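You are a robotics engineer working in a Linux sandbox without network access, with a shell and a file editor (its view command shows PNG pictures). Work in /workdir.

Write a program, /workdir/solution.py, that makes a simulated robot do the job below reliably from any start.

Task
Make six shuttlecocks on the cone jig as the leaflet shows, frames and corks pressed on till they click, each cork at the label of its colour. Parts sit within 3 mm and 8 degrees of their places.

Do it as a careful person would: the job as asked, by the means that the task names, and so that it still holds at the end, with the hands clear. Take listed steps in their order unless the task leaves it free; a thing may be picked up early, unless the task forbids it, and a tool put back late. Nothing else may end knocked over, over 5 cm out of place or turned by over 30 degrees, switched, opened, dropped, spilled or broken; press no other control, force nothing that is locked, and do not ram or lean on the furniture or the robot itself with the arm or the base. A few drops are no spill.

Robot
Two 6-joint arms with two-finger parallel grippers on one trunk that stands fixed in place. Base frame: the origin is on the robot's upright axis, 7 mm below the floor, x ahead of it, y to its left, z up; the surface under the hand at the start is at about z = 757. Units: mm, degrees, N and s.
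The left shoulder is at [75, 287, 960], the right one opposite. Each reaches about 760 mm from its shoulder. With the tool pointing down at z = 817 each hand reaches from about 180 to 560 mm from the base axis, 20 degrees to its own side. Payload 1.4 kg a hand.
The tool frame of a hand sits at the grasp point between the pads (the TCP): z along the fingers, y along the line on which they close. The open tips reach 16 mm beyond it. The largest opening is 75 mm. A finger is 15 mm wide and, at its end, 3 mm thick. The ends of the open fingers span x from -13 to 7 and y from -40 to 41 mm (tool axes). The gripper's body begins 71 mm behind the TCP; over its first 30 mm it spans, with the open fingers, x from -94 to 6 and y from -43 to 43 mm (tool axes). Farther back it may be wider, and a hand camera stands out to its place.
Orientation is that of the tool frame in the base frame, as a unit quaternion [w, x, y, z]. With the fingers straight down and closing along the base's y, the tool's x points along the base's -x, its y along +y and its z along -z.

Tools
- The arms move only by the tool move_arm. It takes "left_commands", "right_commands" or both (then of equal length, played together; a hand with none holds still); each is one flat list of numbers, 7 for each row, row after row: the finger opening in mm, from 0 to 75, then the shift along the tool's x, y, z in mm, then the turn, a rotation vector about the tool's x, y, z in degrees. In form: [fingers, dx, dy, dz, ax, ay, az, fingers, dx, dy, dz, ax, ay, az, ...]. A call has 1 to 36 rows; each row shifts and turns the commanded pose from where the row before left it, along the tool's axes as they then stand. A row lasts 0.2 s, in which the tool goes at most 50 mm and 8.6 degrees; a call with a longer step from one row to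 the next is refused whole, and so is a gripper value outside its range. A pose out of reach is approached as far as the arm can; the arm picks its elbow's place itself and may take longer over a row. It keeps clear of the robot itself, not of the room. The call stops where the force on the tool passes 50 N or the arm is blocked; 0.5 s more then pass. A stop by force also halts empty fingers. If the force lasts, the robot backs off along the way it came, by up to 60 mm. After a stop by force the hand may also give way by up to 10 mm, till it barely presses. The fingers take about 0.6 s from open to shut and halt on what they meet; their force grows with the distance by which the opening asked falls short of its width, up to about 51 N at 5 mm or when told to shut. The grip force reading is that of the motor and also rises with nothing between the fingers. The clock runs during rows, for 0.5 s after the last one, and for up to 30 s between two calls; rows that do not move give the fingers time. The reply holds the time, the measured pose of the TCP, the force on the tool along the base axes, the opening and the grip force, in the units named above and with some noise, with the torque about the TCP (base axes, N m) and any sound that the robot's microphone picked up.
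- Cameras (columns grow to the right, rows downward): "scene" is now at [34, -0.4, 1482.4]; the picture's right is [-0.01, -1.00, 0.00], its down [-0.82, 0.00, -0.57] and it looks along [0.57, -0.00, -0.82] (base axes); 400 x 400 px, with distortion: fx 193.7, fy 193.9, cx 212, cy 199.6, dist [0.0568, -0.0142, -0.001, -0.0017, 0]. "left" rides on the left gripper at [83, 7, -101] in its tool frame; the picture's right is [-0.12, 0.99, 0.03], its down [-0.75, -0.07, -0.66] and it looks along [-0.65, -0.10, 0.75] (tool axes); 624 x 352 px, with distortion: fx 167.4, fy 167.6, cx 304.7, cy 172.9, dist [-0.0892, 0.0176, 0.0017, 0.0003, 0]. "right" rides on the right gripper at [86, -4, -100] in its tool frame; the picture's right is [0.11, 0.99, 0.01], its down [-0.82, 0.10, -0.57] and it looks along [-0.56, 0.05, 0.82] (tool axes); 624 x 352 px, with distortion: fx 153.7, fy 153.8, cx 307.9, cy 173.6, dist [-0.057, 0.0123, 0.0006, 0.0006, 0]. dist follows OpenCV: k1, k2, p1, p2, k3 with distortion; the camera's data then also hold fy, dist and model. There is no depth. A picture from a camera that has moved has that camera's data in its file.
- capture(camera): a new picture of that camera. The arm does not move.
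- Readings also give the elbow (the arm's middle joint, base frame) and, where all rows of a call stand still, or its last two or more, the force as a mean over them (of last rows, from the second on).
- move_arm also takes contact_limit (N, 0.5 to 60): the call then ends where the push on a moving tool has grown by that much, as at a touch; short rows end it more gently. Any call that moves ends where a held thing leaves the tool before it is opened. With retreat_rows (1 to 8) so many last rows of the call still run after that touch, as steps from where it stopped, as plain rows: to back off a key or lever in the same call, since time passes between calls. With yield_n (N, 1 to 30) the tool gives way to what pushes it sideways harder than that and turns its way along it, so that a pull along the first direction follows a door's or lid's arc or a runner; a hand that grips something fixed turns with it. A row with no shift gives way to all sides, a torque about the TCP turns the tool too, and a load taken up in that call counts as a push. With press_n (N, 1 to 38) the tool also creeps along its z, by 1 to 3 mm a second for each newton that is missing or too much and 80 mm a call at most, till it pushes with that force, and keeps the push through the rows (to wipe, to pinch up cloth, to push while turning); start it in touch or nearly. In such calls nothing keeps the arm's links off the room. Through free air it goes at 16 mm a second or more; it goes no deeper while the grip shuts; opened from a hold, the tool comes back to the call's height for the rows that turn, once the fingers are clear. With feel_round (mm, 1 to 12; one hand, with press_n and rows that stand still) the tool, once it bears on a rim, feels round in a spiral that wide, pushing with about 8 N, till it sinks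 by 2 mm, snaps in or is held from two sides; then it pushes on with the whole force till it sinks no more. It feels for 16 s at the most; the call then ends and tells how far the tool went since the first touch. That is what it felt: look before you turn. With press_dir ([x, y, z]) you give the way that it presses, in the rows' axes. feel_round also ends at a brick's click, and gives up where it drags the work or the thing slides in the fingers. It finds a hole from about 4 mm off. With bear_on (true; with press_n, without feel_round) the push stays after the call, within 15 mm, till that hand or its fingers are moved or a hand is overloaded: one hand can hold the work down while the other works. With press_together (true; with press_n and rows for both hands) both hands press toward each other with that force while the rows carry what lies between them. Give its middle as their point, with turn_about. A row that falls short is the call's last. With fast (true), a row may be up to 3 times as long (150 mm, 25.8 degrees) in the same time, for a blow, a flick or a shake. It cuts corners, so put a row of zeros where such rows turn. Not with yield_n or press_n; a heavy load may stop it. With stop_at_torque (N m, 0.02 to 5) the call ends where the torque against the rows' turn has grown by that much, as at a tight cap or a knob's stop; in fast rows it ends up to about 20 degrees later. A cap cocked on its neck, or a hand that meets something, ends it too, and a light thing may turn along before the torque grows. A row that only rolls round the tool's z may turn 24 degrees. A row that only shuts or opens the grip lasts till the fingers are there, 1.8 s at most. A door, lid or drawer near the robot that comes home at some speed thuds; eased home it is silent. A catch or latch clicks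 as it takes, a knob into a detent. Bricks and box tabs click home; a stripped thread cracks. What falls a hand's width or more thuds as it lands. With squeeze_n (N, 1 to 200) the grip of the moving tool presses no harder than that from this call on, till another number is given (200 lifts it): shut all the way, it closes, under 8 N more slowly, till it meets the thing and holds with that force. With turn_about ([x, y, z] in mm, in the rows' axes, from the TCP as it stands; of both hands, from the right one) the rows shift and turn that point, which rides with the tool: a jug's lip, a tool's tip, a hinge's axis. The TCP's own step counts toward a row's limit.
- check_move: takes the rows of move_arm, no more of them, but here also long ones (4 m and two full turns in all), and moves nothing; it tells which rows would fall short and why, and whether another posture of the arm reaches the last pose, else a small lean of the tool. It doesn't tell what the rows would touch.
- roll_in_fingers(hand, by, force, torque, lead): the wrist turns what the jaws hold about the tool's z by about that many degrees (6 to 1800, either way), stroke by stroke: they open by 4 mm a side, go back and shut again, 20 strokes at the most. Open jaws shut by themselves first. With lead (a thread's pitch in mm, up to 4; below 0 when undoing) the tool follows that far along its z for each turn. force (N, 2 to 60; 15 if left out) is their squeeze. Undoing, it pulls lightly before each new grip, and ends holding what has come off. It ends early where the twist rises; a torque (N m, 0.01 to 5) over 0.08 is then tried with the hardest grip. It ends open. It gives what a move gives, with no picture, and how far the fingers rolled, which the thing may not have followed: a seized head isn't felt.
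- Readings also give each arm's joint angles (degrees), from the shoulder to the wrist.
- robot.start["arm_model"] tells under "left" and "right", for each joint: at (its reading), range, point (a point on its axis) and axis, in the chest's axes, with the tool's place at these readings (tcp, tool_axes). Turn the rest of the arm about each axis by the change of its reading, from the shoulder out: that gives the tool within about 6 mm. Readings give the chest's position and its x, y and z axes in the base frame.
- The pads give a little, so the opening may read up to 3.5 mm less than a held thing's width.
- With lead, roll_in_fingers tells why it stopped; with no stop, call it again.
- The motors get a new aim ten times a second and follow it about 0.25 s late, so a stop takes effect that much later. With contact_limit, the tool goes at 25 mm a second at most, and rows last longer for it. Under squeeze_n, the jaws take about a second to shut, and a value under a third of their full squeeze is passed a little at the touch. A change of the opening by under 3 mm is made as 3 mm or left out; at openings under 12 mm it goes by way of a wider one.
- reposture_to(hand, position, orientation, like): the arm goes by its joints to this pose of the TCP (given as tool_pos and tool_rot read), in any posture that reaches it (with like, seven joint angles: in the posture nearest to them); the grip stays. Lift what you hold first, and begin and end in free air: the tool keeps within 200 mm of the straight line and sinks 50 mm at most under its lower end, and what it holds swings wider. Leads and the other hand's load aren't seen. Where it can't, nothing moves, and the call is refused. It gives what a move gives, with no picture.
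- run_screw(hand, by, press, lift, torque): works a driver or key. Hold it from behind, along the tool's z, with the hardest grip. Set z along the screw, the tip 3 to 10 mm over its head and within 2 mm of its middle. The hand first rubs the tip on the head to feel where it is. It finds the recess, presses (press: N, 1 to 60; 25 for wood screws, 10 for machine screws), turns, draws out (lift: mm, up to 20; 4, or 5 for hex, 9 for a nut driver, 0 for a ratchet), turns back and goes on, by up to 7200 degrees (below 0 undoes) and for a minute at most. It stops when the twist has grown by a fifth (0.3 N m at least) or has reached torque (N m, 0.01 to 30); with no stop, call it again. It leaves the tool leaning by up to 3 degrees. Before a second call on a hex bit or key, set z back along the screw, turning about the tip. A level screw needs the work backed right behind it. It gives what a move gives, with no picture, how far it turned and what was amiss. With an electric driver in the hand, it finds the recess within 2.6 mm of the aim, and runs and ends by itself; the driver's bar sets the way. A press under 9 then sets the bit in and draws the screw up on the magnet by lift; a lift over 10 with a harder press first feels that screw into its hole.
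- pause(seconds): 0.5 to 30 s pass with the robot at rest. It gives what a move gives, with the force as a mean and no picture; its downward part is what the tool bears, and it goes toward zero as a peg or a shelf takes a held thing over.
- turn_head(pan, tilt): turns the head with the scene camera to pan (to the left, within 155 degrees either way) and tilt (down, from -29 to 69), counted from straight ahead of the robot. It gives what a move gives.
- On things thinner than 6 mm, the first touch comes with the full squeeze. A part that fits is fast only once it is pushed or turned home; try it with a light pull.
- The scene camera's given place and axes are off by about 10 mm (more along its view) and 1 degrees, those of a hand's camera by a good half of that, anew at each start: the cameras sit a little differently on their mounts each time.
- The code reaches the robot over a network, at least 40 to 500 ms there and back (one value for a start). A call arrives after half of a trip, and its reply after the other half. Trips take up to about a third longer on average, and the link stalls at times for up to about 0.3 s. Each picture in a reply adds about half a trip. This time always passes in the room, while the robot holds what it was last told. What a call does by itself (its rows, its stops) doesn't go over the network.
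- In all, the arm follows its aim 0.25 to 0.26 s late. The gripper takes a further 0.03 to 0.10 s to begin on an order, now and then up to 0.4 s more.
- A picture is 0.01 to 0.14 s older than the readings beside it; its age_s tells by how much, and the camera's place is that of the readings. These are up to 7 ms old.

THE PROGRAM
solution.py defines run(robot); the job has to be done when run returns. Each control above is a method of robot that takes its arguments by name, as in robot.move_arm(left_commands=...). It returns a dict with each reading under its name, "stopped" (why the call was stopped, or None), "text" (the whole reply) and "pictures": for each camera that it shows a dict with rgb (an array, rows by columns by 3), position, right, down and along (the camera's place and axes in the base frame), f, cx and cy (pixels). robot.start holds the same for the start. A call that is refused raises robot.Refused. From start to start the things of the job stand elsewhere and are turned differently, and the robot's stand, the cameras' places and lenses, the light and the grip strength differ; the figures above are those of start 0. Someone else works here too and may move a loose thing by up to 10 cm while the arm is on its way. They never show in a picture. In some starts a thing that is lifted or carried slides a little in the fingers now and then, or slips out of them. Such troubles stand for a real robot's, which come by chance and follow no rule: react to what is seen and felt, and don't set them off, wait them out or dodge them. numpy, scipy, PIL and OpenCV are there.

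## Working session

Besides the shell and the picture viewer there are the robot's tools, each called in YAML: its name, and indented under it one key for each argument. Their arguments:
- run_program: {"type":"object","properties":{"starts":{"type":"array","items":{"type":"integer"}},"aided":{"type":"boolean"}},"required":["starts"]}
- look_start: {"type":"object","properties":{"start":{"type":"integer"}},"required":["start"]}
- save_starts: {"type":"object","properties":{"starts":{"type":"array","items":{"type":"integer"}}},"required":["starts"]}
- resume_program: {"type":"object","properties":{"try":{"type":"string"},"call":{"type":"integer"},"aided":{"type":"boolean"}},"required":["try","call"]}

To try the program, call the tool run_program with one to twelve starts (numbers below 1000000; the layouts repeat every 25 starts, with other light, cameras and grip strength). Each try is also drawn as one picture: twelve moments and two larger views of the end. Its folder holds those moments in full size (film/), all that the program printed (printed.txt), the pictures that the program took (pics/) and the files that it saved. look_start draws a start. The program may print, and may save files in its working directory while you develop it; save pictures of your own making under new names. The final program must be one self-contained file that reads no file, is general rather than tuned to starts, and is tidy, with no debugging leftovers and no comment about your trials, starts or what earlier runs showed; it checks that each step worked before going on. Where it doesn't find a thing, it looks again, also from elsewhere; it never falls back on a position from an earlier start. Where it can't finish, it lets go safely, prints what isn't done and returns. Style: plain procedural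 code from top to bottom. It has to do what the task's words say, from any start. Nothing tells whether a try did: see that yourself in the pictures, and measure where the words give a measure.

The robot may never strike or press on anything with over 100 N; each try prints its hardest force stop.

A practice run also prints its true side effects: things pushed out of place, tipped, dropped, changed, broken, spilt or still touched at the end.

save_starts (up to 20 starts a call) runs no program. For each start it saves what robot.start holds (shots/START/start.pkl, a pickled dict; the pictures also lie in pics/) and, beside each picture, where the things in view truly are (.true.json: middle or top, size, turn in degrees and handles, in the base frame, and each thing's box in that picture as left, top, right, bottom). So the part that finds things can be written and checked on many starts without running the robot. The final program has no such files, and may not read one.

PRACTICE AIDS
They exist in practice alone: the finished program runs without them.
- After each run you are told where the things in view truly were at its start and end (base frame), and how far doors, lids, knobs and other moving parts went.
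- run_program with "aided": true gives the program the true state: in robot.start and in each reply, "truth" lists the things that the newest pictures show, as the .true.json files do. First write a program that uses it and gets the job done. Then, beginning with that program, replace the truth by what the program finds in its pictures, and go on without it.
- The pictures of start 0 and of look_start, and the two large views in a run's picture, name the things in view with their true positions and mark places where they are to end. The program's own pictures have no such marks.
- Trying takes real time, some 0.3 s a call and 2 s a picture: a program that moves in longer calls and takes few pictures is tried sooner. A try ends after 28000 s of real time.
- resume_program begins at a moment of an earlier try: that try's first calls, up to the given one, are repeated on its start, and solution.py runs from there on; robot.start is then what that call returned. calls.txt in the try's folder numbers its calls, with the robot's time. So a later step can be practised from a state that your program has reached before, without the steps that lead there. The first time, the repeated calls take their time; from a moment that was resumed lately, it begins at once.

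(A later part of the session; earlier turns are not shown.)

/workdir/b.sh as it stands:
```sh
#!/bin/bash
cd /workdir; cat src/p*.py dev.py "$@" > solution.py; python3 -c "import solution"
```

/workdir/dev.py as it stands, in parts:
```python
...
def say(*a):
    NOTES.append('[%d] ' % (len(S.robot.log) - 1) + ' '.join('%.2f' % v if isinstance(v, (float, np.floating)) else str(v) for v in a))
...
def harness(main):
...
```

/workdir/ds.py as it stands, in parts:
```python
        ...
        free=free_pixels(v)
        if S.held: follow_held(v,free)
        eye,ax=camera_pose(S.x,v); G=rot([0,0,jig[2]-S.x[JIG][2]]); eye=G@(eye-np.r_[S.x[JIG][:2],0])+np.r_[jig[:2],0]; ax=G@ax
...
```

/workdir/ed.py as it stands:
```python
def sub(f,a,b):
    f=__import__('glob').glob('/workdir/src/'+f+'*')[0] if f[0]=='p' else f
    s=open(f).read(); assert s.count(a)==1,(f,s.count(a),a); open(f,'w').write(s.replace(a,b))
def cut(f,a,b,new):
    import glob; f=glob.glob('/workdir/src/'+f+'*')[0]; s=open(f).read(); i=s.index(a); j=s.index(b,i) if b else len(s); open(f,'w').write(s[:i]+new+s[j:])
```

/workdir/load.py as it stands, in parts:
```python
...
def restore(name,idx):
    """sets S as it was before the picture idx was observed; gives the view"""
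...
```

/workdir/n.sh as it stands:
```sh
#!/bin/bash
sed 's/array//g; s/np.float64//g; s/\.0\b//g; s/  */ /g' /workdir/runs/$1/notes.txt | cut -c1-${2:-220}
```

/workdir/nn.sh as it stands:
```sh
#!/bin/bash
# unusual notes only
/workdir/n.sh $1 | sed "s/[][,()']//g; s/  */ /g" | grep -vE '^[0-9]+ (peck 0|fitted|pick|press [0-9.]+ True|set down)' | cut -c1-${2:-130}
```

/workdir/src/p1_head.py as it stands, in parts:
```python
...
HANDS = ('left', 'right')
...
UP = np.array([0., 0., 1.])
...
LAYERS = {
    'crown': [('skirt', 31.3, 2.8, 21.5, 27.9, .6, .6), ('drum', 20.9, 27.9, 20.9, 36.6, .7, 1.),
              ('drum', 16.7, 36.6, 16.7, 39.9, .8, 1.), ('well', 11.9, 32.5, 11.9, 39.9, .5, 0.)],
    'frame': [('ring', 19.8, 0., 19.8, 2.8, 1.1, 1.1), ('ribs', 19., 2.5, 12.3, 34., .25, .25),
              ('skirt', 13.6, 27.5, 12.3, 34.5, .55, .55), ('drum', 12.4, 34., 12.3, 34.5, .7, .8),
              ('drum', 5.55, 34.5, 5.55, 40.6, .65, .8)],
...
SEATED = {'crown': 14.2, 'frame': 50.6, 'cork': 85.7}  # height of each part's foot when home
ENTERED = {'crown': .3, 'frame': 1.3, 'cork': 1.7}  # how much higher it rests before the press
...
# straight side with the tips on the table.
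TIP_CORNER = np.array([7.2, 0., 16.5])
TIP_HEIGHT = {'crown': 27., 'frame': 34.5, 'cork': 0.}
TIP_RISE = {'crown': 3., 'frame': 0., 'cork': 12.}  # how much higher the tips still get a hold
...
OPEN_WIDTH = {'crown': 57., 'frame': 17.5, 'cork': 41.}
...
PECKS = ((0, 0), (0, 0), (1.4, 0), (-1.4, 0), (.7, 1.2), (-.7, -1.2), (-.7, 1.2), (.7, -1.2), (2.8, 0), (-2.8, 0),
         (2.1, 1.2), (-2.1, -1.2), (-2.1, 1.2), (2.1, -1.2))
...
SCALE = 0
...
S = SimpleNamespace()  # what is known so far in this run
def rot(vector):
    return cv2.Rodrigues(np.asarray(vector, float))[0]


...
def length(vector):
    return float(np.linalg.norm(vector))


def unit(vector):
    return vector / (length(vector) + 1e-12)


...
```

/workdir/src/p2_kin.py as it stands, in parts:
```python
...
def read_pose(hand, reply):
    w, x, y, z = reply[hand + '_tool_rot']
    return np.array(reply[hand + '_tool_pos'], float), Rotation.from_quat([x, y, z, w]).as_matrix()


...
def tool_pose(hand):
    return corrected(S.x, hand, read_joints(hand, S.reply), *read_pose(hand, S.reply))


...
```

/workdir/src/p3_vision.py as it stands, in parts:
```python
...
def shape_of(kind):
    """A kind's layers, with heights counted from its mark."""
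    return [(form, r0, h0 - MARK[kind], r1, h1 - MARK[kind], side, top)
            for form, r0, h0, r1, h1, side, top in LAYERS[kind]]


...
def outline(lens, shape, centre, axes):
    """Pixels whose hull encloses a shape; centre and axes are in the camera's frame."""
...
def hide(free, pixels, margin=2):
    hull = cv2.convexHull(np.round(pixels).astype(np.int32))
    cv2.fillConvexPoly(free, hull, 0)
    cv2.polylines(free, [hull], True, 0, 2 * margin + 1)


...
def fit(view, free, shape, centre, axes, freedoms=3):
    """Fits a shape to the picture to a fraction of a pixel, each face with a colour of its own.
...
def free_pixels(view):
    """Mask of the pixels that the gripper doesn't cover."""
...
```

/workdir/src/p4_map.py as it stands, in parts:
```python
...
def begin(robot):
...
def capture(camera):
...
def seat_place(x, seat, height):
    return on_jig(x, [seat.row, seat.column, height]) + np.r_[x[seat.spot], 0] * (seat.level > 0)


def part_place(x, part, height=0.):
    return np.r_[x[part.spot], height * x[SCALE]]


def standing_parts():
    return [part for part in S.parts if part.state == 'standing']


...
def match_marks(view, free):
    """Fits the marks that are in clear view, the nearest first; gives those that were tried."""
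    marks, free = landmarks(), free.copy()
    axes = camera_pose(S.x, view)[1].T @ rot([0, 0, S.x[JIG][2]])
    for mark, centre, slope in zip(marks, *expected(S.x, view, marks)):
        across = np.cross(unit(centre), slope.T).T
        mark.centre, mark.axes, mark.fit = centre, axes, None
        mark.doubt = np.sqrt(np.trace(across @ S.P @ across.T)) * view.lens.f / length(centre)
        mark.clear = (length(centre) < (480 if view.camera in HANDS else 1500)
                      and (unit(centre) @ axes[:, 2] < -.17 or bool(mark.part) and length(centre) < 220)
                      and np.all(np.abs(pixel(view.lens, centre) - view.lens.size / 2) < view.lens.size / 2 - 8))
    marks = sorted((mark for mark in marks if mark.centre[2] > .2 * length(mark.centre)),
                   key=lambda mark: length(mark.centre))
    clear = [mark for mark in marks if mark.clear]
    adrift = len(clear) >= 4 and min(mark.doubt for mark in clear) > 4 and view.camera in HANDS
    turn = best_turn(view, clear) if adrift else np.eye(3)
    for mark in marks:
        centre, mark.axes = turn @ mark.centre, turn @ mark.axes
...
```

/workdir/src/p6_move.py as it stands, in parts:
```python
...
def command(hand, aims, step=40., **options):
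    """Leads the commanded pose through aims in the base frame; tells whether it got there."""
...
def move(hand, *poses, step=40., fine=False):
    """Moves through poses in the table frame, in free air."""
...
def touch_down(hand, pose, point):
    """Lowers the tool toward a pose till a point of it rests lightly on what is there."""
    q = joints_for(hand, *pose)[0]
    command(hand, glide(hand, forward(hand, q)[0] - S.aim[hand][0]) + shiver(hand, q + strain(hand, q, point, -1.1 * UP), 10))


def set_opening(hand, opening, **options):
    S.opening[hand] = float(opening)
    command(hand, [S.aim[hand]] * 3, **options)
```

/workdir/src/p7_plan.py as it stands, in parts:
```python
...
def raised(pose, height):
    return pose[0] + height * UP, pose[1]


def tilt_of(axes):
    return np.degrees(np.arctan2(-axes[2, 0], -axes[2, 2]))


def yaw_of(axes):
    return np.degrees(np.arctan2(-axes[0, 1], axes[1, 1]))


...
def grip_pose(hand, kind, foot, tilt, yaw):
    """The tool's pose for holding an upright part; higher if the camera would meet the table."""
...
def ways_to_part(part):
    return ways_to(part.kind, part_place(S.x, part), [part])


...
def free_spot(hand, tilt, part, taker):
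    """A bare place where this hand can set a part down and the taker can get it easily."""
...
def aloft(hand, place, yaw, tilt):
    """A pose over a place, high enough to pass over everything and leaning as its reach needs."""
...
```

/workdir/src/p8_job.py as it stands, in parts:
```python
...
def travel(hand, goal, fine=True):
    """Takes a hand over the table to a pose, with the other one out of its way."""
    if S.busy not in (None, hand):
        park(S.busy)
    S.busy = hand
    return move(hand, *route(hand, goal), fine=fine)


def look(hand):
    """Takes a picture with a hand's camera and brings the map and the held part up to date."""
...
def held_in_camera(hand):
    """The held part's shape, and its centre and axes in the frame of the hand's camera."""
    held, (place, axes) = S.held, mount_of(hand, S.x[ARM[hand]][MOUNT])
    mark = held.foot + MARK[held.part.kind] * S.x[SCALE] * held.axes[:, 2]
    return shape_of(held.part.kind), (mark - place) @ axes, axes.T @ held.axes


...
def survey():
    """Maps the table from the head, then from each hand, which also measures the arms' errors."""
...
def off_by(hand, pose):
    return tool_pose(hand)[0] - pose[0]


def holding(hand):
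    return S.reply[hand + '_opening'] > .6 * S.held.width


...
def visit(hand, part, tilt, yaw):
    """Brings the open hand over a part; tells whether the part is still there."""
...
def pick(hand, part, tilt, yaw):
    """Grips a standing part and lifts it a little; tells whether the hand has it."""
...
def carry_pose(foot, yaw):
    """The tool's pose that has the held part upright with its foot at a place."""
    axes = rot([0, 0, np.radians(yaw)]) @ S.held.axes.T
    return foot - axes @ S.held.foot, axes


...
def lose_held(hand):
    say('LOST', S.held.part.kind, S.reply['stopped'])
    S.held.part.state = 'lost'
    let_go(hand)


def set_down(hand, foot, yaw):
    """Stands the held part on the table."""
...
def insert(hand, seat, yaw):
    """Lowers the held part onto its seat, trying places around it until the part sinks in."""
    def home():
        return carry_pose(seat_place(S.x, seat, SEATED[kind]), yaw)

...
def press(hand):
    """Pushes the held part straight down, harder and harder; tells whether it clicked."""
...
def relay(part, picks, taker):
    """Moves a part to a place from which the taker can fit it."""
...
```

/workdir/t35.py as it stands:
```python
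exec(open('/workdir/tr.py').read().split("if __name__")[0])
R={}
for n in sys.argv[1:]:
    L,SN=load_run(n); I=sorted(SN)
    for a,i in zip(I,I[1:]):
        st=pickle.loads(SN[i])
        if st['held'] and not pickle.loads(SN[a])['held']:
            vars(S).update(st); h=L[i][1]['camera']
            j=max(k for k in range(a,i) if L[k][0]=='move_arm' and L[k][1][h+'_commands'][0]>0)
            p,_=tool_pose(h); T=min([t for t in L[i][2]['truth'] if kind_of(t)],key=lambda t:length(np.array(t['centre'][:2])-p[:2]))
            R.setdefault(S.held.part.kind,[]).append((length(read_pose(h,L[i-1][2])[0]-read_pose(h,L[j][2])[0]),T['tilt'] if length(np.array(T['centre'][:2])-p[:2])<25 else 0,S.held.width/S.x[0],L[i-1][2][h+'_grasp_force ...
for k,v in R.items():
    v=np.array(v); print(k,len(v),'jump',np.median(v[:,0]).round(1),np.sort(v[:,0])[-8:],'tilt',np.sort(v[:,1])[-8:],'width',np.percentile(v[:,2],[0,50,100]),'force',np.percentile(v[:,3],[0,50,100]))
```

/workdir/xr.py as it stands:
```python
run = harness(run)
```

```bash
cd /workdir && sed -i 's/if S.held: follow_held(v,free)/if S.held: hide(free,outline(v.lens,*held_in_camera(h)))/' ds.py && (python3 ds.py 017_start1 017_start8 > /tmp/a.txt & python3 ds.py 017_start16 017_start19; wait; cat /tmp/a.txt)
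cat > t37.py <<'E'
import os; os.environ['OMP_NUM_THREADS']=os.environ['OPENBLAS_NUM_THREADS']='1'
exec(open('/workdir/tr.py').read().split("if __name__")[0]); np.set_printoptions(precision=2)
rng=np.random.default_rng(0); C=[]; R={}
for f in sorted(glob.glob('ds/017*.pkl')):
    D=pickle.load(open(f,'rb')); n=f[3:-4]
    for r in D['rows']:
        if len(r['fits'])<5: continue
        for k,p,m in r['fits']:
            c=(p-r['eye'])@r['ax']
            if length(c)<230: R.setdefault(k,[]).append([100*(length(m.centre)/length(c)-1),(r['ax']@(unit(m.centre)*length(c)-c))[2]])
            if k=='cork' and length(c)<200 and rng.random()<.35:
                v=restore(n,r['i']); v.chroma=v.bright=v.vivid=None; C.append((v,free_pixels(v),m.centre,m.axes,D['sc']))
for k,v in R.items(): print(k,len(v),'dist%% z',np.median(v,0),np.std(v,0))
print(len(C))
def score(p):
    LAYERS['cork']=[('drum',p[0],.05,p[0],p[1],-.05,.6),('dome',13.08,p[1],13.08,p[2],.9,.9)]; o=[]
    for v,fr,c,a,sc in C:
        S.x[0]=sc; m=fit(v,fr,shape_of('cork'),c,a); o.append(np.log(1-m.score) if m else 0)
    return np.mean(o)
p=np.array([13.33,5.73,9.86])
for it in range(3):
    for k,h in enumerate((.15,.25,.25)):
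        e=np.eye(3)[k]*h; a,b,c=score(p-e),score(p),score(p+e); p=p+e*np.clip((a-c)/(2*max(a+c-2*b,1e-9)),-2,2)
    print(p,b)
E
python3 t37.py
```

```text
017_start16 154 745.2 0.975
017_start19 157 759.9 1.05
017_start1 141 757.9 1.046
017_start8 136 756.3 1.063
cone 143 dist%% z [-0.09  0.08] [2.64 0.21]
label 229 dist%% z [0.32 0.03] [1.3  0.16]
crown 57 dist%% z [ 0.27 -0.05] [0.65 0.16]
frame 140 dist%% z [0.23 0.04] [0.56 0.16]
cork 65 dist%% z [-0.05  0.01] [0.54 0.13]
st1 232 dist%% z [-0.08 -0.03] [0.7  0.15]
st2 218 dist%% z [ 0.11 -0.01] [0.72 0.16]
st3 61 dist%% z [0.19 0.01] [0.85 0.14]
13
[13.34  5.84  9.82] -2.2036182120409036
[13.36  5.91  9.82] -2.200539098917295
[13.37  5.91  9.81] -2.200336509955962
```

```bash
cd /workdir && python3 - <<'E'
from ed import sub, cut
sub('p1', "[('drum', 13.33, .05, 13.33, 5.73, -.05, .6), ('dome', 13.08, 5.73, 13.08, 9.86, .9, .9)]", "[('drum', 13.35, .05, 13.35, 5.85, -.05, .6), ('dome', 13.08, 5.85, 13.08, 9.83, .9, .9)]")
sub('p8', "foot = (part_place(S.x, part) - place + rests * off[2] * UP) @ axes * [1, 0, 1]", "foot = (part_place(S.x, part) - place) @ axes * [1, 0, 1]")
sub('p8', "        set_opening(hand, 0.)\n", "        shut(hand)\n")
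sub('p6', "    command(hand, [S.aim[hand]] * 3, **options)\n", '''    command(hand, [S.aim[hand]] * 3, **options)


def shut(hand):
    """Closes the fingers gently, and only then with their whole force."""
    for squeeze in (10., 200.):
        set_opening(hand, 0., squeeze_n=squeeze)
''')
E
cat > x20.py <<'E'
def near_truth(hand, name):
    p = tool_pose(hand)[0]
    t = min([t for t in S.robot.truth if name in t['name']] or [dict(centre=[0,0,0],tilt=-1)], key=lambda t: length(np.array(t['centre'][:2]) - p[:2]))
    return np.array(t['centre']), t['tilt']
def let_go(hand):
    kind, S.held = S.held.part.kind, None
    capture(hand); a = near_truth(hand, kind)
    set_opening(hand, max(OPEN_WIDTH[kind], 36.) * S.x[SCALE])
    pose = tool_pose(hand)
    capture(hand); b = near_truth(hand, kind)
    say('opened', TIP_HEIGHT['crown'], b[0] - a[0], b[1])
    if length(b[0] - a[0]) > 4:
        say('STUCK')
        set_opening(hand, 45. * S.x[SCALE]); capture(hand); say(' closer', near_truth(hand, kind)[0] - a[0])
        for dz in (-3, -6):
            touch_down(hand, raised(pose, dz), TIP_CORNER); say(' down', off_by(hand, pose))
            move(hand, raised(pose, 8.), step=5.); capture(hand); say(' up', near_truth(hand, kind)[0] - a[0], near_truth(hand, kind)[1])
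            move(hand, pose, step=5.)
        set_opening(hand, max(OPEN_WIDTH[kind], 36.) * S.x[SCALE])
    move(hand, raised(pose, 18.), aloft(hand, pose[0] + 35 * UP, yaw_of(pose[1]), tilt_of(pose[1])), step=12.)
def main(robot):
    begin(robot); survey()
    for kind in ('cork', 'frame'):
        for tilt in (16, 32):
            part = min([p for p in standing_parts() if p.kind == kind], key=lambda p: ways_to_part(p).get(('right', tilt), [999])[0])
            yaw = ways_to_part(part)['right', tilt][1]; visit('right', part, tilt, yaw)
            grip = lambda: grip_pose('right', kind, part_place(S.x, part), tilt, yaw)
            S.opening['right'] = OPEN_WIDTH[kind] * S.x[SCALE]
            for _ in range(2): move('right', raised(grip(), 16.), step=10., fine=True); look('right')
            o = []
            for dz in (2, 0, -2, -4, -7):
                touch_down('right', raised(grip(), dz), TIP_CORNER); o.append(off_by('right', grip())[2])
            say('touch', kind, tilt, np.array(o))
            move('right', raised(grip(), 35.), step=10.)
    hand = 'right'
    part = min([p for p in standing_parts() if p.kind == 'crown'], key=lambda p: ways_to_part(p).get((hand, 56), [999])[0])
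    for h in (25., 27., 25., 27., 30.):
        TIP_HEIGHT['crown'] = h
        for k in range(5):
            yaw = ways_to_part(part)[hand, 56][1]
            if not pick(hand, part, 56, yaw): say('NOPICK'); continue
            set_down(hand, part_place(S.x, part), yaw + 4)
        if part.state != 'standing': break
run = harness(main)
E
./b.sh x20.py
```

```text
(no output)
```

run_program:
  starts: [23,18]
  aided: true

```text
start 23: the program ran to its end; ended at 372 s after 182 calls; force stops 0; side effects: none; picture: runs/018_start23/film.png
truly, at the start (base frame, mm): feather crown middle [724.0, -52.0, 764.0], turned -44.0 degrees; feather crown middle [287.0, 431.0, 764.0], turned 154.0 degrees; feather crown middle [560.0, -196.0, 764.0], turned 118.0 degrees; feather crown middle [510.0, -82.0, 764.0], turned -80.0 degrees; feather crown middle [496.0, 318.0, 764.0], turned -39.0 degrees; feather crown middle [500.0, 424.0, 764.0], turned 55.0 degrees; nylon frame middle [435.0, -97.0, 764.0], turned -29.0 degrees; green-striped cork middle [693.0, -326.0, 756.0], turned 50.0 degrees; nylon frame middle [348.0, -124.0, 764.0], turned -21.0 degrees; green-striped cork middle [476.0, -206.0, 756.0], turned 11.0 degrees; nylon frame middle [289.0, 314.0, 764.0], turned -73.0 degrees; blue-striped cork middle [656.0, -266.0, 756.0], turned -76.0 degrees; nylon frame middle [357.0, 140.0, 764.0], turned -176.0 degrees; blue-striped cork middle [541.0, -287.0, 756.0], turned -73.0 degrees; nylon frame middle [573.0, -123.0, 764.0], turned -159.0 degrees; red-striped cork middle [720.0, -196.0, 756.0], turned -152.0 degrees
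truly, at the end (base frame, mm): feather crown middle [724.0, -52.0, 764.0], turned -44.0 degrees; feather crown middle [287.0, 431.0, 764.0], turned 154.0 degrees; feather crown middle [564.0, -199.0, 764.0], turned 138.0 degrees; feather crown middle [510.0, -82.0, 764.0], turned -80.0 degrees; feather crown middle [496.0, 318.0, 764.0], turned -39.0 degrees; feather crown middle [500.0, 424.0, 764.0], turned 55.0 degrees; nylon frame middle [435.0, -97.0, 764.0], turned -29.0 degrees; green-striped cork middle [693.0, -326.0, 756.0], turned 50.0 degrees; nylon frame middle [348.0, -124.0, 764.0], turned -21.0 degrees; green-striped cork middle [476.0, -206.0, 756.0], turned 11.0 degrees; nylon frame middle [289.0, 314.0, 764.0], turned -73.0 degrees; blue-striped cork middle [656.0, -266.0, 756.0], turned -76.0 degrees; nylon frame middle [361.0, 147.0, 764.0], turned -176.0 degrees; blue-striped cork middle [541.0, -287.0, 756.0], turned -73.0 degrees; nylon frame middle [573.0, -123.0, 764.0], turned -159.0 degrees; red-striped cork middle [720.0, -196.0, 756.0], turned -152.0 degrees

start 18: the program ran to its end; ended at 195 s after 90 calls; force stops 0; side effects: none; picture: runs/018_start18/film.png
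truly, at the start (base frame, mm): feather crown middle [592.0, -169.0, 777.0], turned -169.0 degrees; feather crown middle [495.0, 383.0, 777.0], turned -54.0 degrees; feather crown middle [367.0, -147.0, 777.0], turned -129.0 degrees; feather crown middle [563.0, 267.0, 777.0], turned 132.0 degrees; feather crown middle [687.0, 84.0, 777.0], turned 169.0 degrees; feather crown middle [697.0, 333.0, 777.0], turned -10.0 degrees; nylon frame middle [363.0, 229.0, 778.0], turned 165.0 degrees; green-striped cork middle [663.0, -190.0, 768.0], turned -20.0 degrees; nylon frame middle [380.0, -239.0, 778.0], turned -108.0 degrees; green-striped cork middle [424.0, -410.0, 768.0], turned 40.0 degrees; nylon frame middle [334.0, -10.0, 778.0], turned -106.0 degrees; blue-striped cork middle [475.0, -323.0, 768.0], turned -3.0 degrees; nylon frame middle [459.0, -120.0, 778.0], turned -34.0 degrees; blue-striped cork middle [332.0, -282.0, 768.0], turned -38.0 degrees; nylon frame middle [360.0, 76.0, 778.0], turned -19.0 degrees; red-striped cork middle [391.0, -311.0, 768.0], turned 119.0 degrees
truly, at the end (base frame, mm): feather crown middle [592.0, -169.0, 777.0], turned -169.0 degrees; feather crown middle [495.0, 383.0, 777.0], turned -54.0 degrees; feather crown middle [367.0, -147.0, 777.0], turned -129.0 degrees; feather crown middle [563.0, 267.0, 777.0], turned 132.0 degrees; feather crown middle [687.0, 84.0, 777.0], turned 169.0 degrees; feather crown middle [697.0, 333.0, 777.0], turned -10.0 degrees; nylon frame middle [363.0, 229.0, 778.0], turned 165.0 degrees; green-striped cork middle [663.0, -190.0, 768.0], turned -20.0 degrees; nylon frame middle [380.0, -239.0, 778.0], turned -108.0 degrees; green-striped cork middle [424.0, -410.0, 768.0], turned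 40.0 degrees; nylon frame middle [334.0, -10.0, 778.0], turned -106.0 degrees; blue-striped cork middle [475.0, -323.0, 768.0], turned -3.0 degrees; nylon frame middle [459.0, -120.0, 778.0], turned -34.0 degrees; blue-striped cork middle [332.0, -282.0, 768.0], turned -38.0 degrees; nylon frame middle [363.0, 82.0, 778.0], turned -19.0 degrees; red-striped cork middle [391.0, -311.0, 768.0], turned 119.0 degrees
```

```bash
cd /workdir && for s in 23 18; do ./n.sh 018_start$s | grep -vE "pick crown|HELD UNFIT|held|set down.*True" | cut -c1-90 | paste -sd' ' ; done; python3 t35.py 018_start23 018_start18
```

```text
[35] touch cork 16 [-1.3 -1.6 -1.9 -2.3 -2.4] [47] touch cork 32 [-1.6 -1.8 -1.4 -2.1 -2.5] [59] touch frame 16 [-0.2 -0.3 -0.7 -1.1 -0.5] [71] touch frame 32 [-1.1 -0.7 -0.9 -1. -0.9] [88] opened 25.00 [1. 0. 0.] 0 [106] opened 25.00 [0. 1. 0.] 0 [124] opened 25.00 [0. 0. 0.] 0 [142] opened 25.00 [0. 0. 0.] 0 [160] opened 25.00 [0. 0. 0.] 0 [170] NOPICK [173] NOPICK [176] NOPICK [179] NOPICK [182] NOPICK [182] END 242.58 21.42
[35] touch cork 16 [-1.3 -2.1 -2.2 -2.4 -2.5] [47] touch cork 32 [-1.7 -1.7 -1.8 -2.1 -2.3] [59] touch frame 16 [-1.1 -1.4 -1.3 -1.4 -1.4] [71] touch frame 32 [-0.7 -1. -1.1 -1.1 -1.6] [78] NOPICK [81] NOPICK [84] NOPICK [87] NOPICK [90] NOPICK [90] END 112.27 14.57
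crown 5 jump 1.2 [0.3 0.4 1.2 1.2 1.9] tilt [0. 0. 0. 0. 0.] width [40.4 40.5 40.9] force [51.1 52.  52.4]
```

```bash
cd /workdir && cat > mk.py <<'E'
# python3 mk.py RUN:idx,.. : all tried marks with scores
exec(open('/workdir/load.py').read())
import sys
for a in sys.argv[1:]:
    n,I=a.split(':')
    for i in I.split(','):
        v=restore(n,int(i)); f=free_pixels(v)
        if S.held: hide(f,outline(v.lens,*held_in_camera(v.camera)))
        print(n,i,'; '.join('%s%d d%.0f s%.2f%s'%(m.shape[0][0][:2],len(m.shape),length(m.centre),m.fit.score,'' if m.found else ' NO') for m in match_marks(v,f)[:6]))
E
python3 mk.py 018_start18:77,78 018_start23:169,170,78,80; python3 ov.py 1 2 018_start18:77 018_start23:169 | cut -c1-100
```

```text
Traceback (most recent call last):
  File "/workdir/mk.py", line 7, in <module>
    v=restore(n,int(i)); f=free_pixels(v)
  File "<string>", line 44, in restore
KeyError: 77
Traceback (most recent call last):
  File "/workdir/ov.py", line 28, in <module>
    im=overlay(n,int(i),sc); im=(im[crop[1]:crop[3],crop[0]:crop[2]] if crop else im).copy(); cv2.putText(im,n[4:]+':'+i,(3,14),0,.5,(0,255,255)); ims.append(im)
  File "/workdir/ov.py", line 9, in overlay
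    v=restore(n,i); before=tool_pose(v.camera)[0] if v.camera!='scene' else 0; f=free_pixels(v)
  File "<string>", line 44, in restore
KeyError: 77
```

View /workdir/v/a.png

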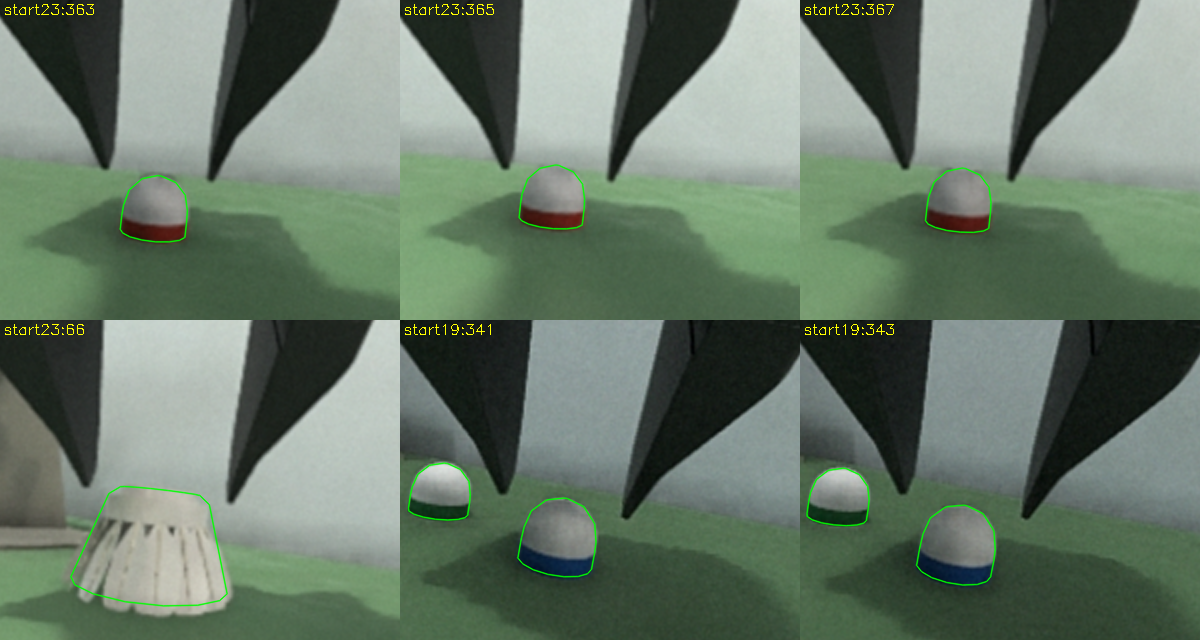

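```bash
cd /workdir && python3 tr.py 018_start18 72 81 | cut -c1-110; python3 mk.py 018_start18:74,76,78 018_start23:166,168,170; python3 ov.py 1.5 3 018_start18:74,76,78 018_start23:166,168,170 180,90,450,330| cut -c1-100
```

```text
74 r tcp [ 365.1 -138.9  116.4] tilt 56 op 61.8 foot - | crown[ 367 -147  777] t0 frame[ 459 -120  778] t0
76 r tcp [ 363.  -139.4   54.4] tilt 56 op 61.8 foot - | crown[ 367 -147  777] t0 frame[ 459 -120  778] t0
78 r tcp [ 362.5 -140.6   54.7] tilt 56 op 61.8 foot - | crown[ 367 -147  777] t0 frame[ 459 -120  778] t0
80 r tcp [ 363.2 -141.4  115.7] tilt 56 op 61.8 foot - | crown[ 367 -147  777] t0 frame[ 459 -120  778] t0
81 r tcp [ 362.6 -140.7  115.9] tilt 56 op 61.8 foot - | crown[ 367 -147  777] t0 frame[ 459 -120  778] t0
018_start18 74 sk4 d157 s0.59; ri5 d162 s0.47; ri5 d239 s0.61; ri5 d252 s0.47 NO; dr2 d274 s0.92; la1 d277 s0.77
018_start18 76 ri5 d145 s0.31 NO; sk4 d146 s0.13 NO
018_start18 78 ri5 d146 s0.32 NO; sk4 d147 s0.11 NO
018_start23 166 dr2 d62 s0.81; dr2 d124 s0.73; sk4 d138 s0.37; dr2 d159 s0.18 NO; sk4 d175 s0.43; ri5 d184 s0.49
018_start23 168 dr2 d63 s0.74; dr2 d124 s0.69; sk4 d140 s0.14 NO; dr2 d160 s0.43 NO; sk4 d176 s0.48; ri5 d185 s0.45 NO
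018_start23 170 dr2 d63 s0.73; dr2 d123 s0.67; sk4 d139 s0.13 NO; dr2 d159 s0.47 NO; sk4 d175 s0.48; ri5 d184 s0.47 NO
018_start18 74 moved [-0.2 -0.9  0.6] sk4 d155 s0.59 r0.1/1.8; ri5 d162 s0.47 r0.1/2.4; ri5 d239 s0.
018_start18 76 moved [-0.1  0.2 -0. ] 
018_start18 78 moved [-0.  0. -0.] 
018_start23 166 moved [-0.3  1.1  0.3] dr2 d62 s0.80 r0.1/0.6; dr2 d124 s0.73 r0.1/-0.2; sk4 d138 s0
018_start23 168 moved [ 0.  -0.2  0. ] dr2 d63 s0.75 r0.0/0.5; dr2 d124 s0.70 r0.0/0.1; sk4 d176 s0.
018_start23 170 moved [ 0.3 -1.  -0.1] dr2 d63 s0.73 r0.1/0.5; dr2 d123 s0.67 r0.1/0.5; sk4 d176 s0.
```

View /workdir/v/a.png

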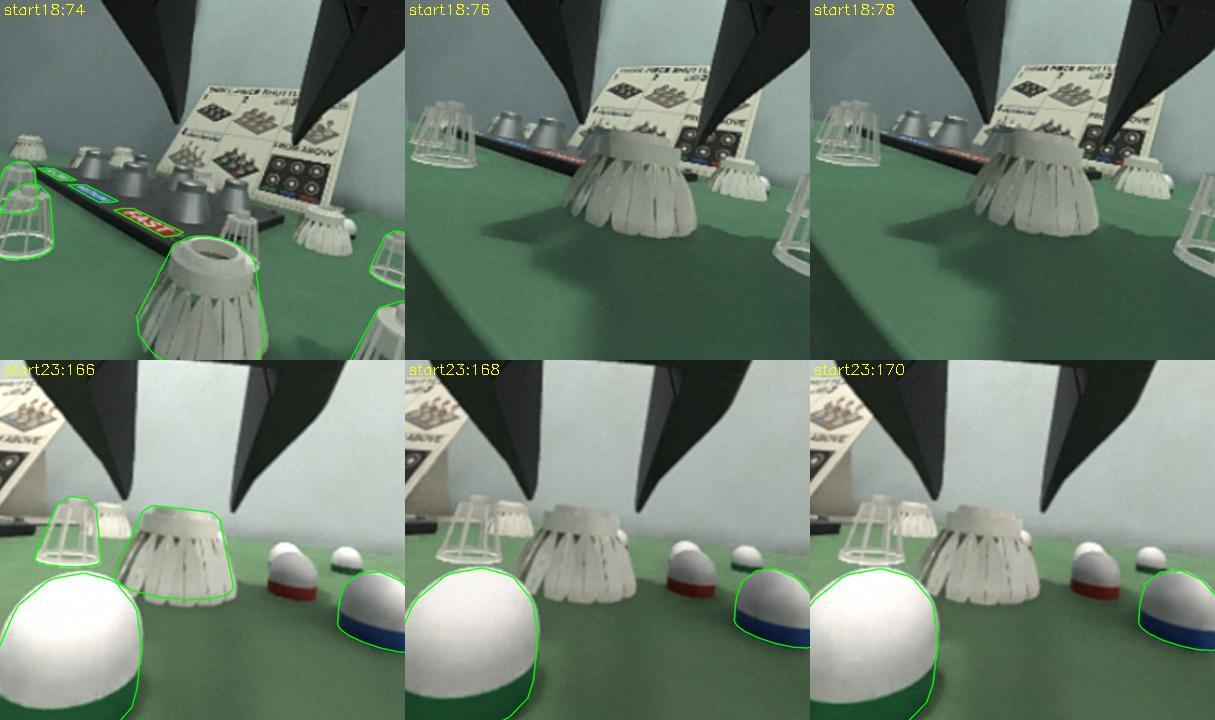

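```bash
cd /workdir && python3 - <<'E'
from ed import sub, cut
sub('p4', "or bool(mark.part) and length(centre) < 220)", "or mark.shape[-1][0] == 'dome' and length(centre) < 220)")
sub('p1', "TIP_CORNER = np.array([7.2, 0., 16.5])", "TIP_CORNER = np.array([7., 0., 15.3])")
sub('p1', "TIP_HEIGHT = {'crown': 27.,", "TIP_HEIGHT = {'crown': 28.5,")
E
sed -n '74,80p' runs/017_start23/calls.txt | cut -c1-100
cat > x21.py <<'E'
def main(robot):
    S.robot, S.reply = robot, robot.start; hand = 'right'
    S.aim, S.clicks, S.opening = {h: read_pose(h, S.reply) for h in HANDS}, 0, {hand: 0.}
    def show(t):
        r = robot.capture(camera=hand); p = read_pose(hand, S.reply)[0]
        c = min([t for t in r['truth'] if 'crown' in t['name']], key=lambda t: length(np.array(t['centre']) - p))
        print(t, p, S.reply[hand + '_opening'], c['centre'], c['tilt'], c['yaw'])
    show('start'); p, R = S.aim[hand]
    go = lambda d: command(hand, [(p + d, R)] * 3, 5.)
    set_opening(hand, 46.); show('open46')
    set_opening(hand, 58.); show('open58')
    go(UP * 15); show('up'); go(UP * 0); show('back')
    go(-UP * 8); show('down8'); go(UP * 15); show('up')
    go(-UP * 20); show('down20'); go(UP * 15); show('up')
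run = harness(main)
E
./b.sh x21.py
```

```text
74 152.2 s move_arm
75 153.6 s move_arm
76 155.8 s move_arm
77 155.9 s capture
78 161.6 s move_arm
79 168.2 s move_arm
80 168.3 s capture
```

resume_program:
  try: "017_start23"
  call: 74
  aided: true

```text
start 23: the program ran to its end; ended at 169 s after 17 calls; force stops 1, the hardest at 50 N; side effects: the hand isn't clear of batch crown; picture: runs/019_start23/film.png
truly, at the start (base frame, mm): feather crown middle [724.0, -52.0, 764.0], turned -44.0 degrees; feather crown middle [287.0, 431.0, 764.0], turned 154.0 degrees; feather crown middle [560.0, -196.0, 764.0], turned 118.0 degrees; feather crown middle [510.0, -82.0, 764.0], turned -80.0 degrees; feather crown middle [496.0, 318.0, 764.0], turned -39.0 degrees; feather crown middle [500.0, 424.0, 764.0], turned 55.0 degrees; nylon frame middle [435.0, -97.0, 764.0], turned -29.0 degrees; green-striped cork middle [693.0, -326.0, 756.0], turned 50.0 degrees; nylon frame middle [348.0, -124.0, 764.0], turned -21.0 degrees; green-striped cork middle [476.0, -206.0, 756.0], turned 11.0 degrees; nylon frame middle [289.0, 314.0, 764.0], turned -73.0 degrees; blue-striped cork middle [656.0, -266.0, 756.0], turned -76.0 degrees; nylon frame middle [357.0, 140.0, 764.0], turned -176.0 degrees; blue-striped cork middle [541.0, -287.0, 756.0], turned -73.0 degrees; nylon frame middle [573.0, -123.0, 764.0], turned -159.0 degrees; red-striped cork middle [720.0, -196.0, 756.0], turned -152.0 degrees
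truly, at the end (base frame, mm): feather crown middle [326.0, 7.0, 764.0], turned -18.0 degrees; feather crown middle [287.0, 431.0, 764.0], turned 154.0 degrees; feather crown middle [560.0, -196.0, 764.0], turned 118.0 degrees; feather crown middle [567.0, 112.0, 779.0], turned -60.0 degrees; feather crown middle [559.0, 207.0, 779.0], turned -52.0 degrees; feather crown middle [500.0, 424.0, 764.0], turned 55.0 degrees; nylon frame middle [435.0, -97.0, 764.0], turned -29.0 degrees; green-striped cork middle [693.0, -326.0, 756.0], turned 50.0 degrees; nylon frame middle [348.0, -124.0, 764.0], turned -21.0 degrees; green-striped cork middle [476.0, -206.0, 756.0], turned 11.0 degrees; nylon frame middle [289.0, 314.0, 764.0], turned -73.0 degrees; blue-striped cork middle [656.0, -266.0, 756.0], turned -76.0 degrees; nylon frame middle [357.0, 140.0, 764.0], turned -176.0 degrees; blue-striped cork middle [541.0, -287.0, 756.0], turned -73.0 degrees; nylon frame middle [573.0, -123.0, 764.0], turned -159.0 degrees; red-striped cork middle [720.0, -196.0, 756.0], turned -152.0 degrees
start [313.1   5.5 799.5] 39.7 [326.0, 2.0, 765.0] 1 -28.0
open46 [313.2   5.9 799.4] 45.6 [327.0, 1.0, 765.0] 1 -28.0
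open58 [313.    5.8 799.3] 57.8 [332.0, -3.0, 765.0] 1 -28.0
up [308.6   0.2 804.7] 57.8 [326.0, -11.0, 769.0] 4 -27.0
back [311.5   3.5 799.5] 57.8 [330.0, -7.0, 765.0] 1 -27.0
down8 [315.    6.5 798.2] 57.8 [334.0, -3.0, 764.0] 0 -26.0
up [309.   -0.8 804.1] 57.8 [327.0, -11.0, 769.0] 1 -27.0
down20 [309.3   3.5 777.6] 57.8 [326.0, 7.0, 764.0] 0 -18.0
up [307.6  -0.8 803. ] 57.8 [326.0, 7.0, 764.0] 0 -18.0
```

```bash
cd /workdir && python3 - <<'E'
from ed import sub, cut
sub('p1', """ENTERED = {'crown': .3, 'frame': 1.3, 'cork': 1.7}  # how much higher it rests before the press
PERCHED = {'crown': 5.2, 'frame': 4.6, 'cork': 5.6}  # and when it has missed and stands on the rim
""", """ENTERED = {'crown': 2.6, 'frame': 2.6, 'cork': 3.1}  # at most this much higher before the press
PERCHED = {'crown': 5.2, 'frame': 4.6, 'cork': 5.6}  # higher by this when it stands on the rim
""")
sub('p1', "GRIP_WIDTH = {'crown': 40.5,", "SQUEEZE = {'crown': 20., 'frame': 200., 'cork': 200.}\nGRIP_WIDTH = {'crown': 41.,")
sub('p6', '''def shut(hand):
    """Closes the fingers gently, and only then with their whole force."""
    for squeeze in (10., 200.):
        set_opening(hand, 0., squeeze_n=squeeze)''', '''def shut(hand, squeeze):
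    """Closes the fingers gently, and only then squeezes."""
    for force in (10., squeeze):
        set_opening(hand, 0., squeeze_n=force)''')
sub('p8', "shut(hand)", "shut(hand, SQUEEZE[kind])")
sub('p8', "    if match and match.score > .15 and length(match.centre - centre) < 3:", "    clear = held.part.kind == 'cork' or unit(centre) @ axes[:, 2] < -.17\n    if clear and match and match.score > .15 and length(match.centre - centre) < 3:")
sub('p8', "touch_down(hand, raised(grip(), -1.), TIP_CORNER)", "touch_down(hand, grip(), TIP_CORNER)")
cut('p8', "def insert(hand, seat, yaw):", "def press(hand):", '''def home_pose(seat, yaw):
    return carry_pose(seat_place(S.x, seat, SEATED[S.held.part.kind]), yaw)


def peck(hand, seat, yaw, aside):
    """Lowers the held part lightly onto its seat; gives its height over where it belongs."""
    perched = PERCHED[S.held.part.kind] * S.x[SCALE]
    look(hand)
    for _ in range(3):
        place, axes = home_pose(seat, yaw)
        move(hand, (place + aside + (perched + 4.5) * UP, axes), step=8., fine=True)
        look(hand)
        if length((off_by(hand, home_pose(seat, yaw)) - aside)[:2]) < .9:
            break
    place, axes = home_pose(seat, yaw)
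    say('  hover', off_by(hand, (place, axes)) @ rot([0, 0, np.radians(yaw)]))
    touch_down(hand, (place + aside + (perched - 2) * UP, axes), S.held.foot)
    return off_by(hand, (place, axes))[2] / S.x[SCALE]


''')
cut('p8', "def fit_part(hand, seat, yaw):", "def relay(part, picks, taker):", '''def insert(hand, seat, yaw):
    """Tries places around a seat till the held part sinks in, and presses it home."""
    kind, heights, presses = S.held.part.kind, [], 0
    travel(hand, raised(home_pose(seat, yaw), 44. if kind == 'crown' else 24.))
    S.clicks = 0
    for ahead, left in PECKS:
        if presses == 3 or not holding(hand):
            break
        heights.append(peck(hand, seat, yaw, rot([0, 0, np.radians(yaw)]) @ [ahead, left, 0]))
        say('  peck', len(heights) - 1, off_by(hand, home_pose(seat, yaw)) @ rot([0, 0, np.radians(yaw)]) / S.x[SCALE])
        if holding(hand) and (S.clicks or heights[-1] < max(ENTERED[kind], min(max(heights) - 2.4, PERCHED[kind]))):
            if kind == 'crown' or press(hand):
                return True
            presses += 1
            move(hand, raised(home_pose(seat, yaw), 16.), step=8., fine=True)
    return False


def fit_part(hand, seat, yaw):
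    """Puts the held part on a seat, or else back on the table."""
    part = S.held.part
    if insert(hand, seat, yaw):
        part.state = 'fitted'
        seat.level += 1
        let_go(hand)
        say('fitted', part.kind, seat.row, seat.column, [round(m.fit.score, 2) for m in look(hand) if m.seat is seat])
    elif holding(hand):
        seat.failures += 1
        set_down(hand, *(free_spot(hand, tilt_of(tool_pose(hand)[1]), part, hand) or (part_place(S.x, part), yaw)))
    else:
        lose_held(hand)


''')
E
sed -i "s/(peck 0|fitted/(peck 0|hover|held|fitted/; s/|set down)/|set down.*True)/" nn.sh; ./b.sh xr.py
```

```text
(no output)
```

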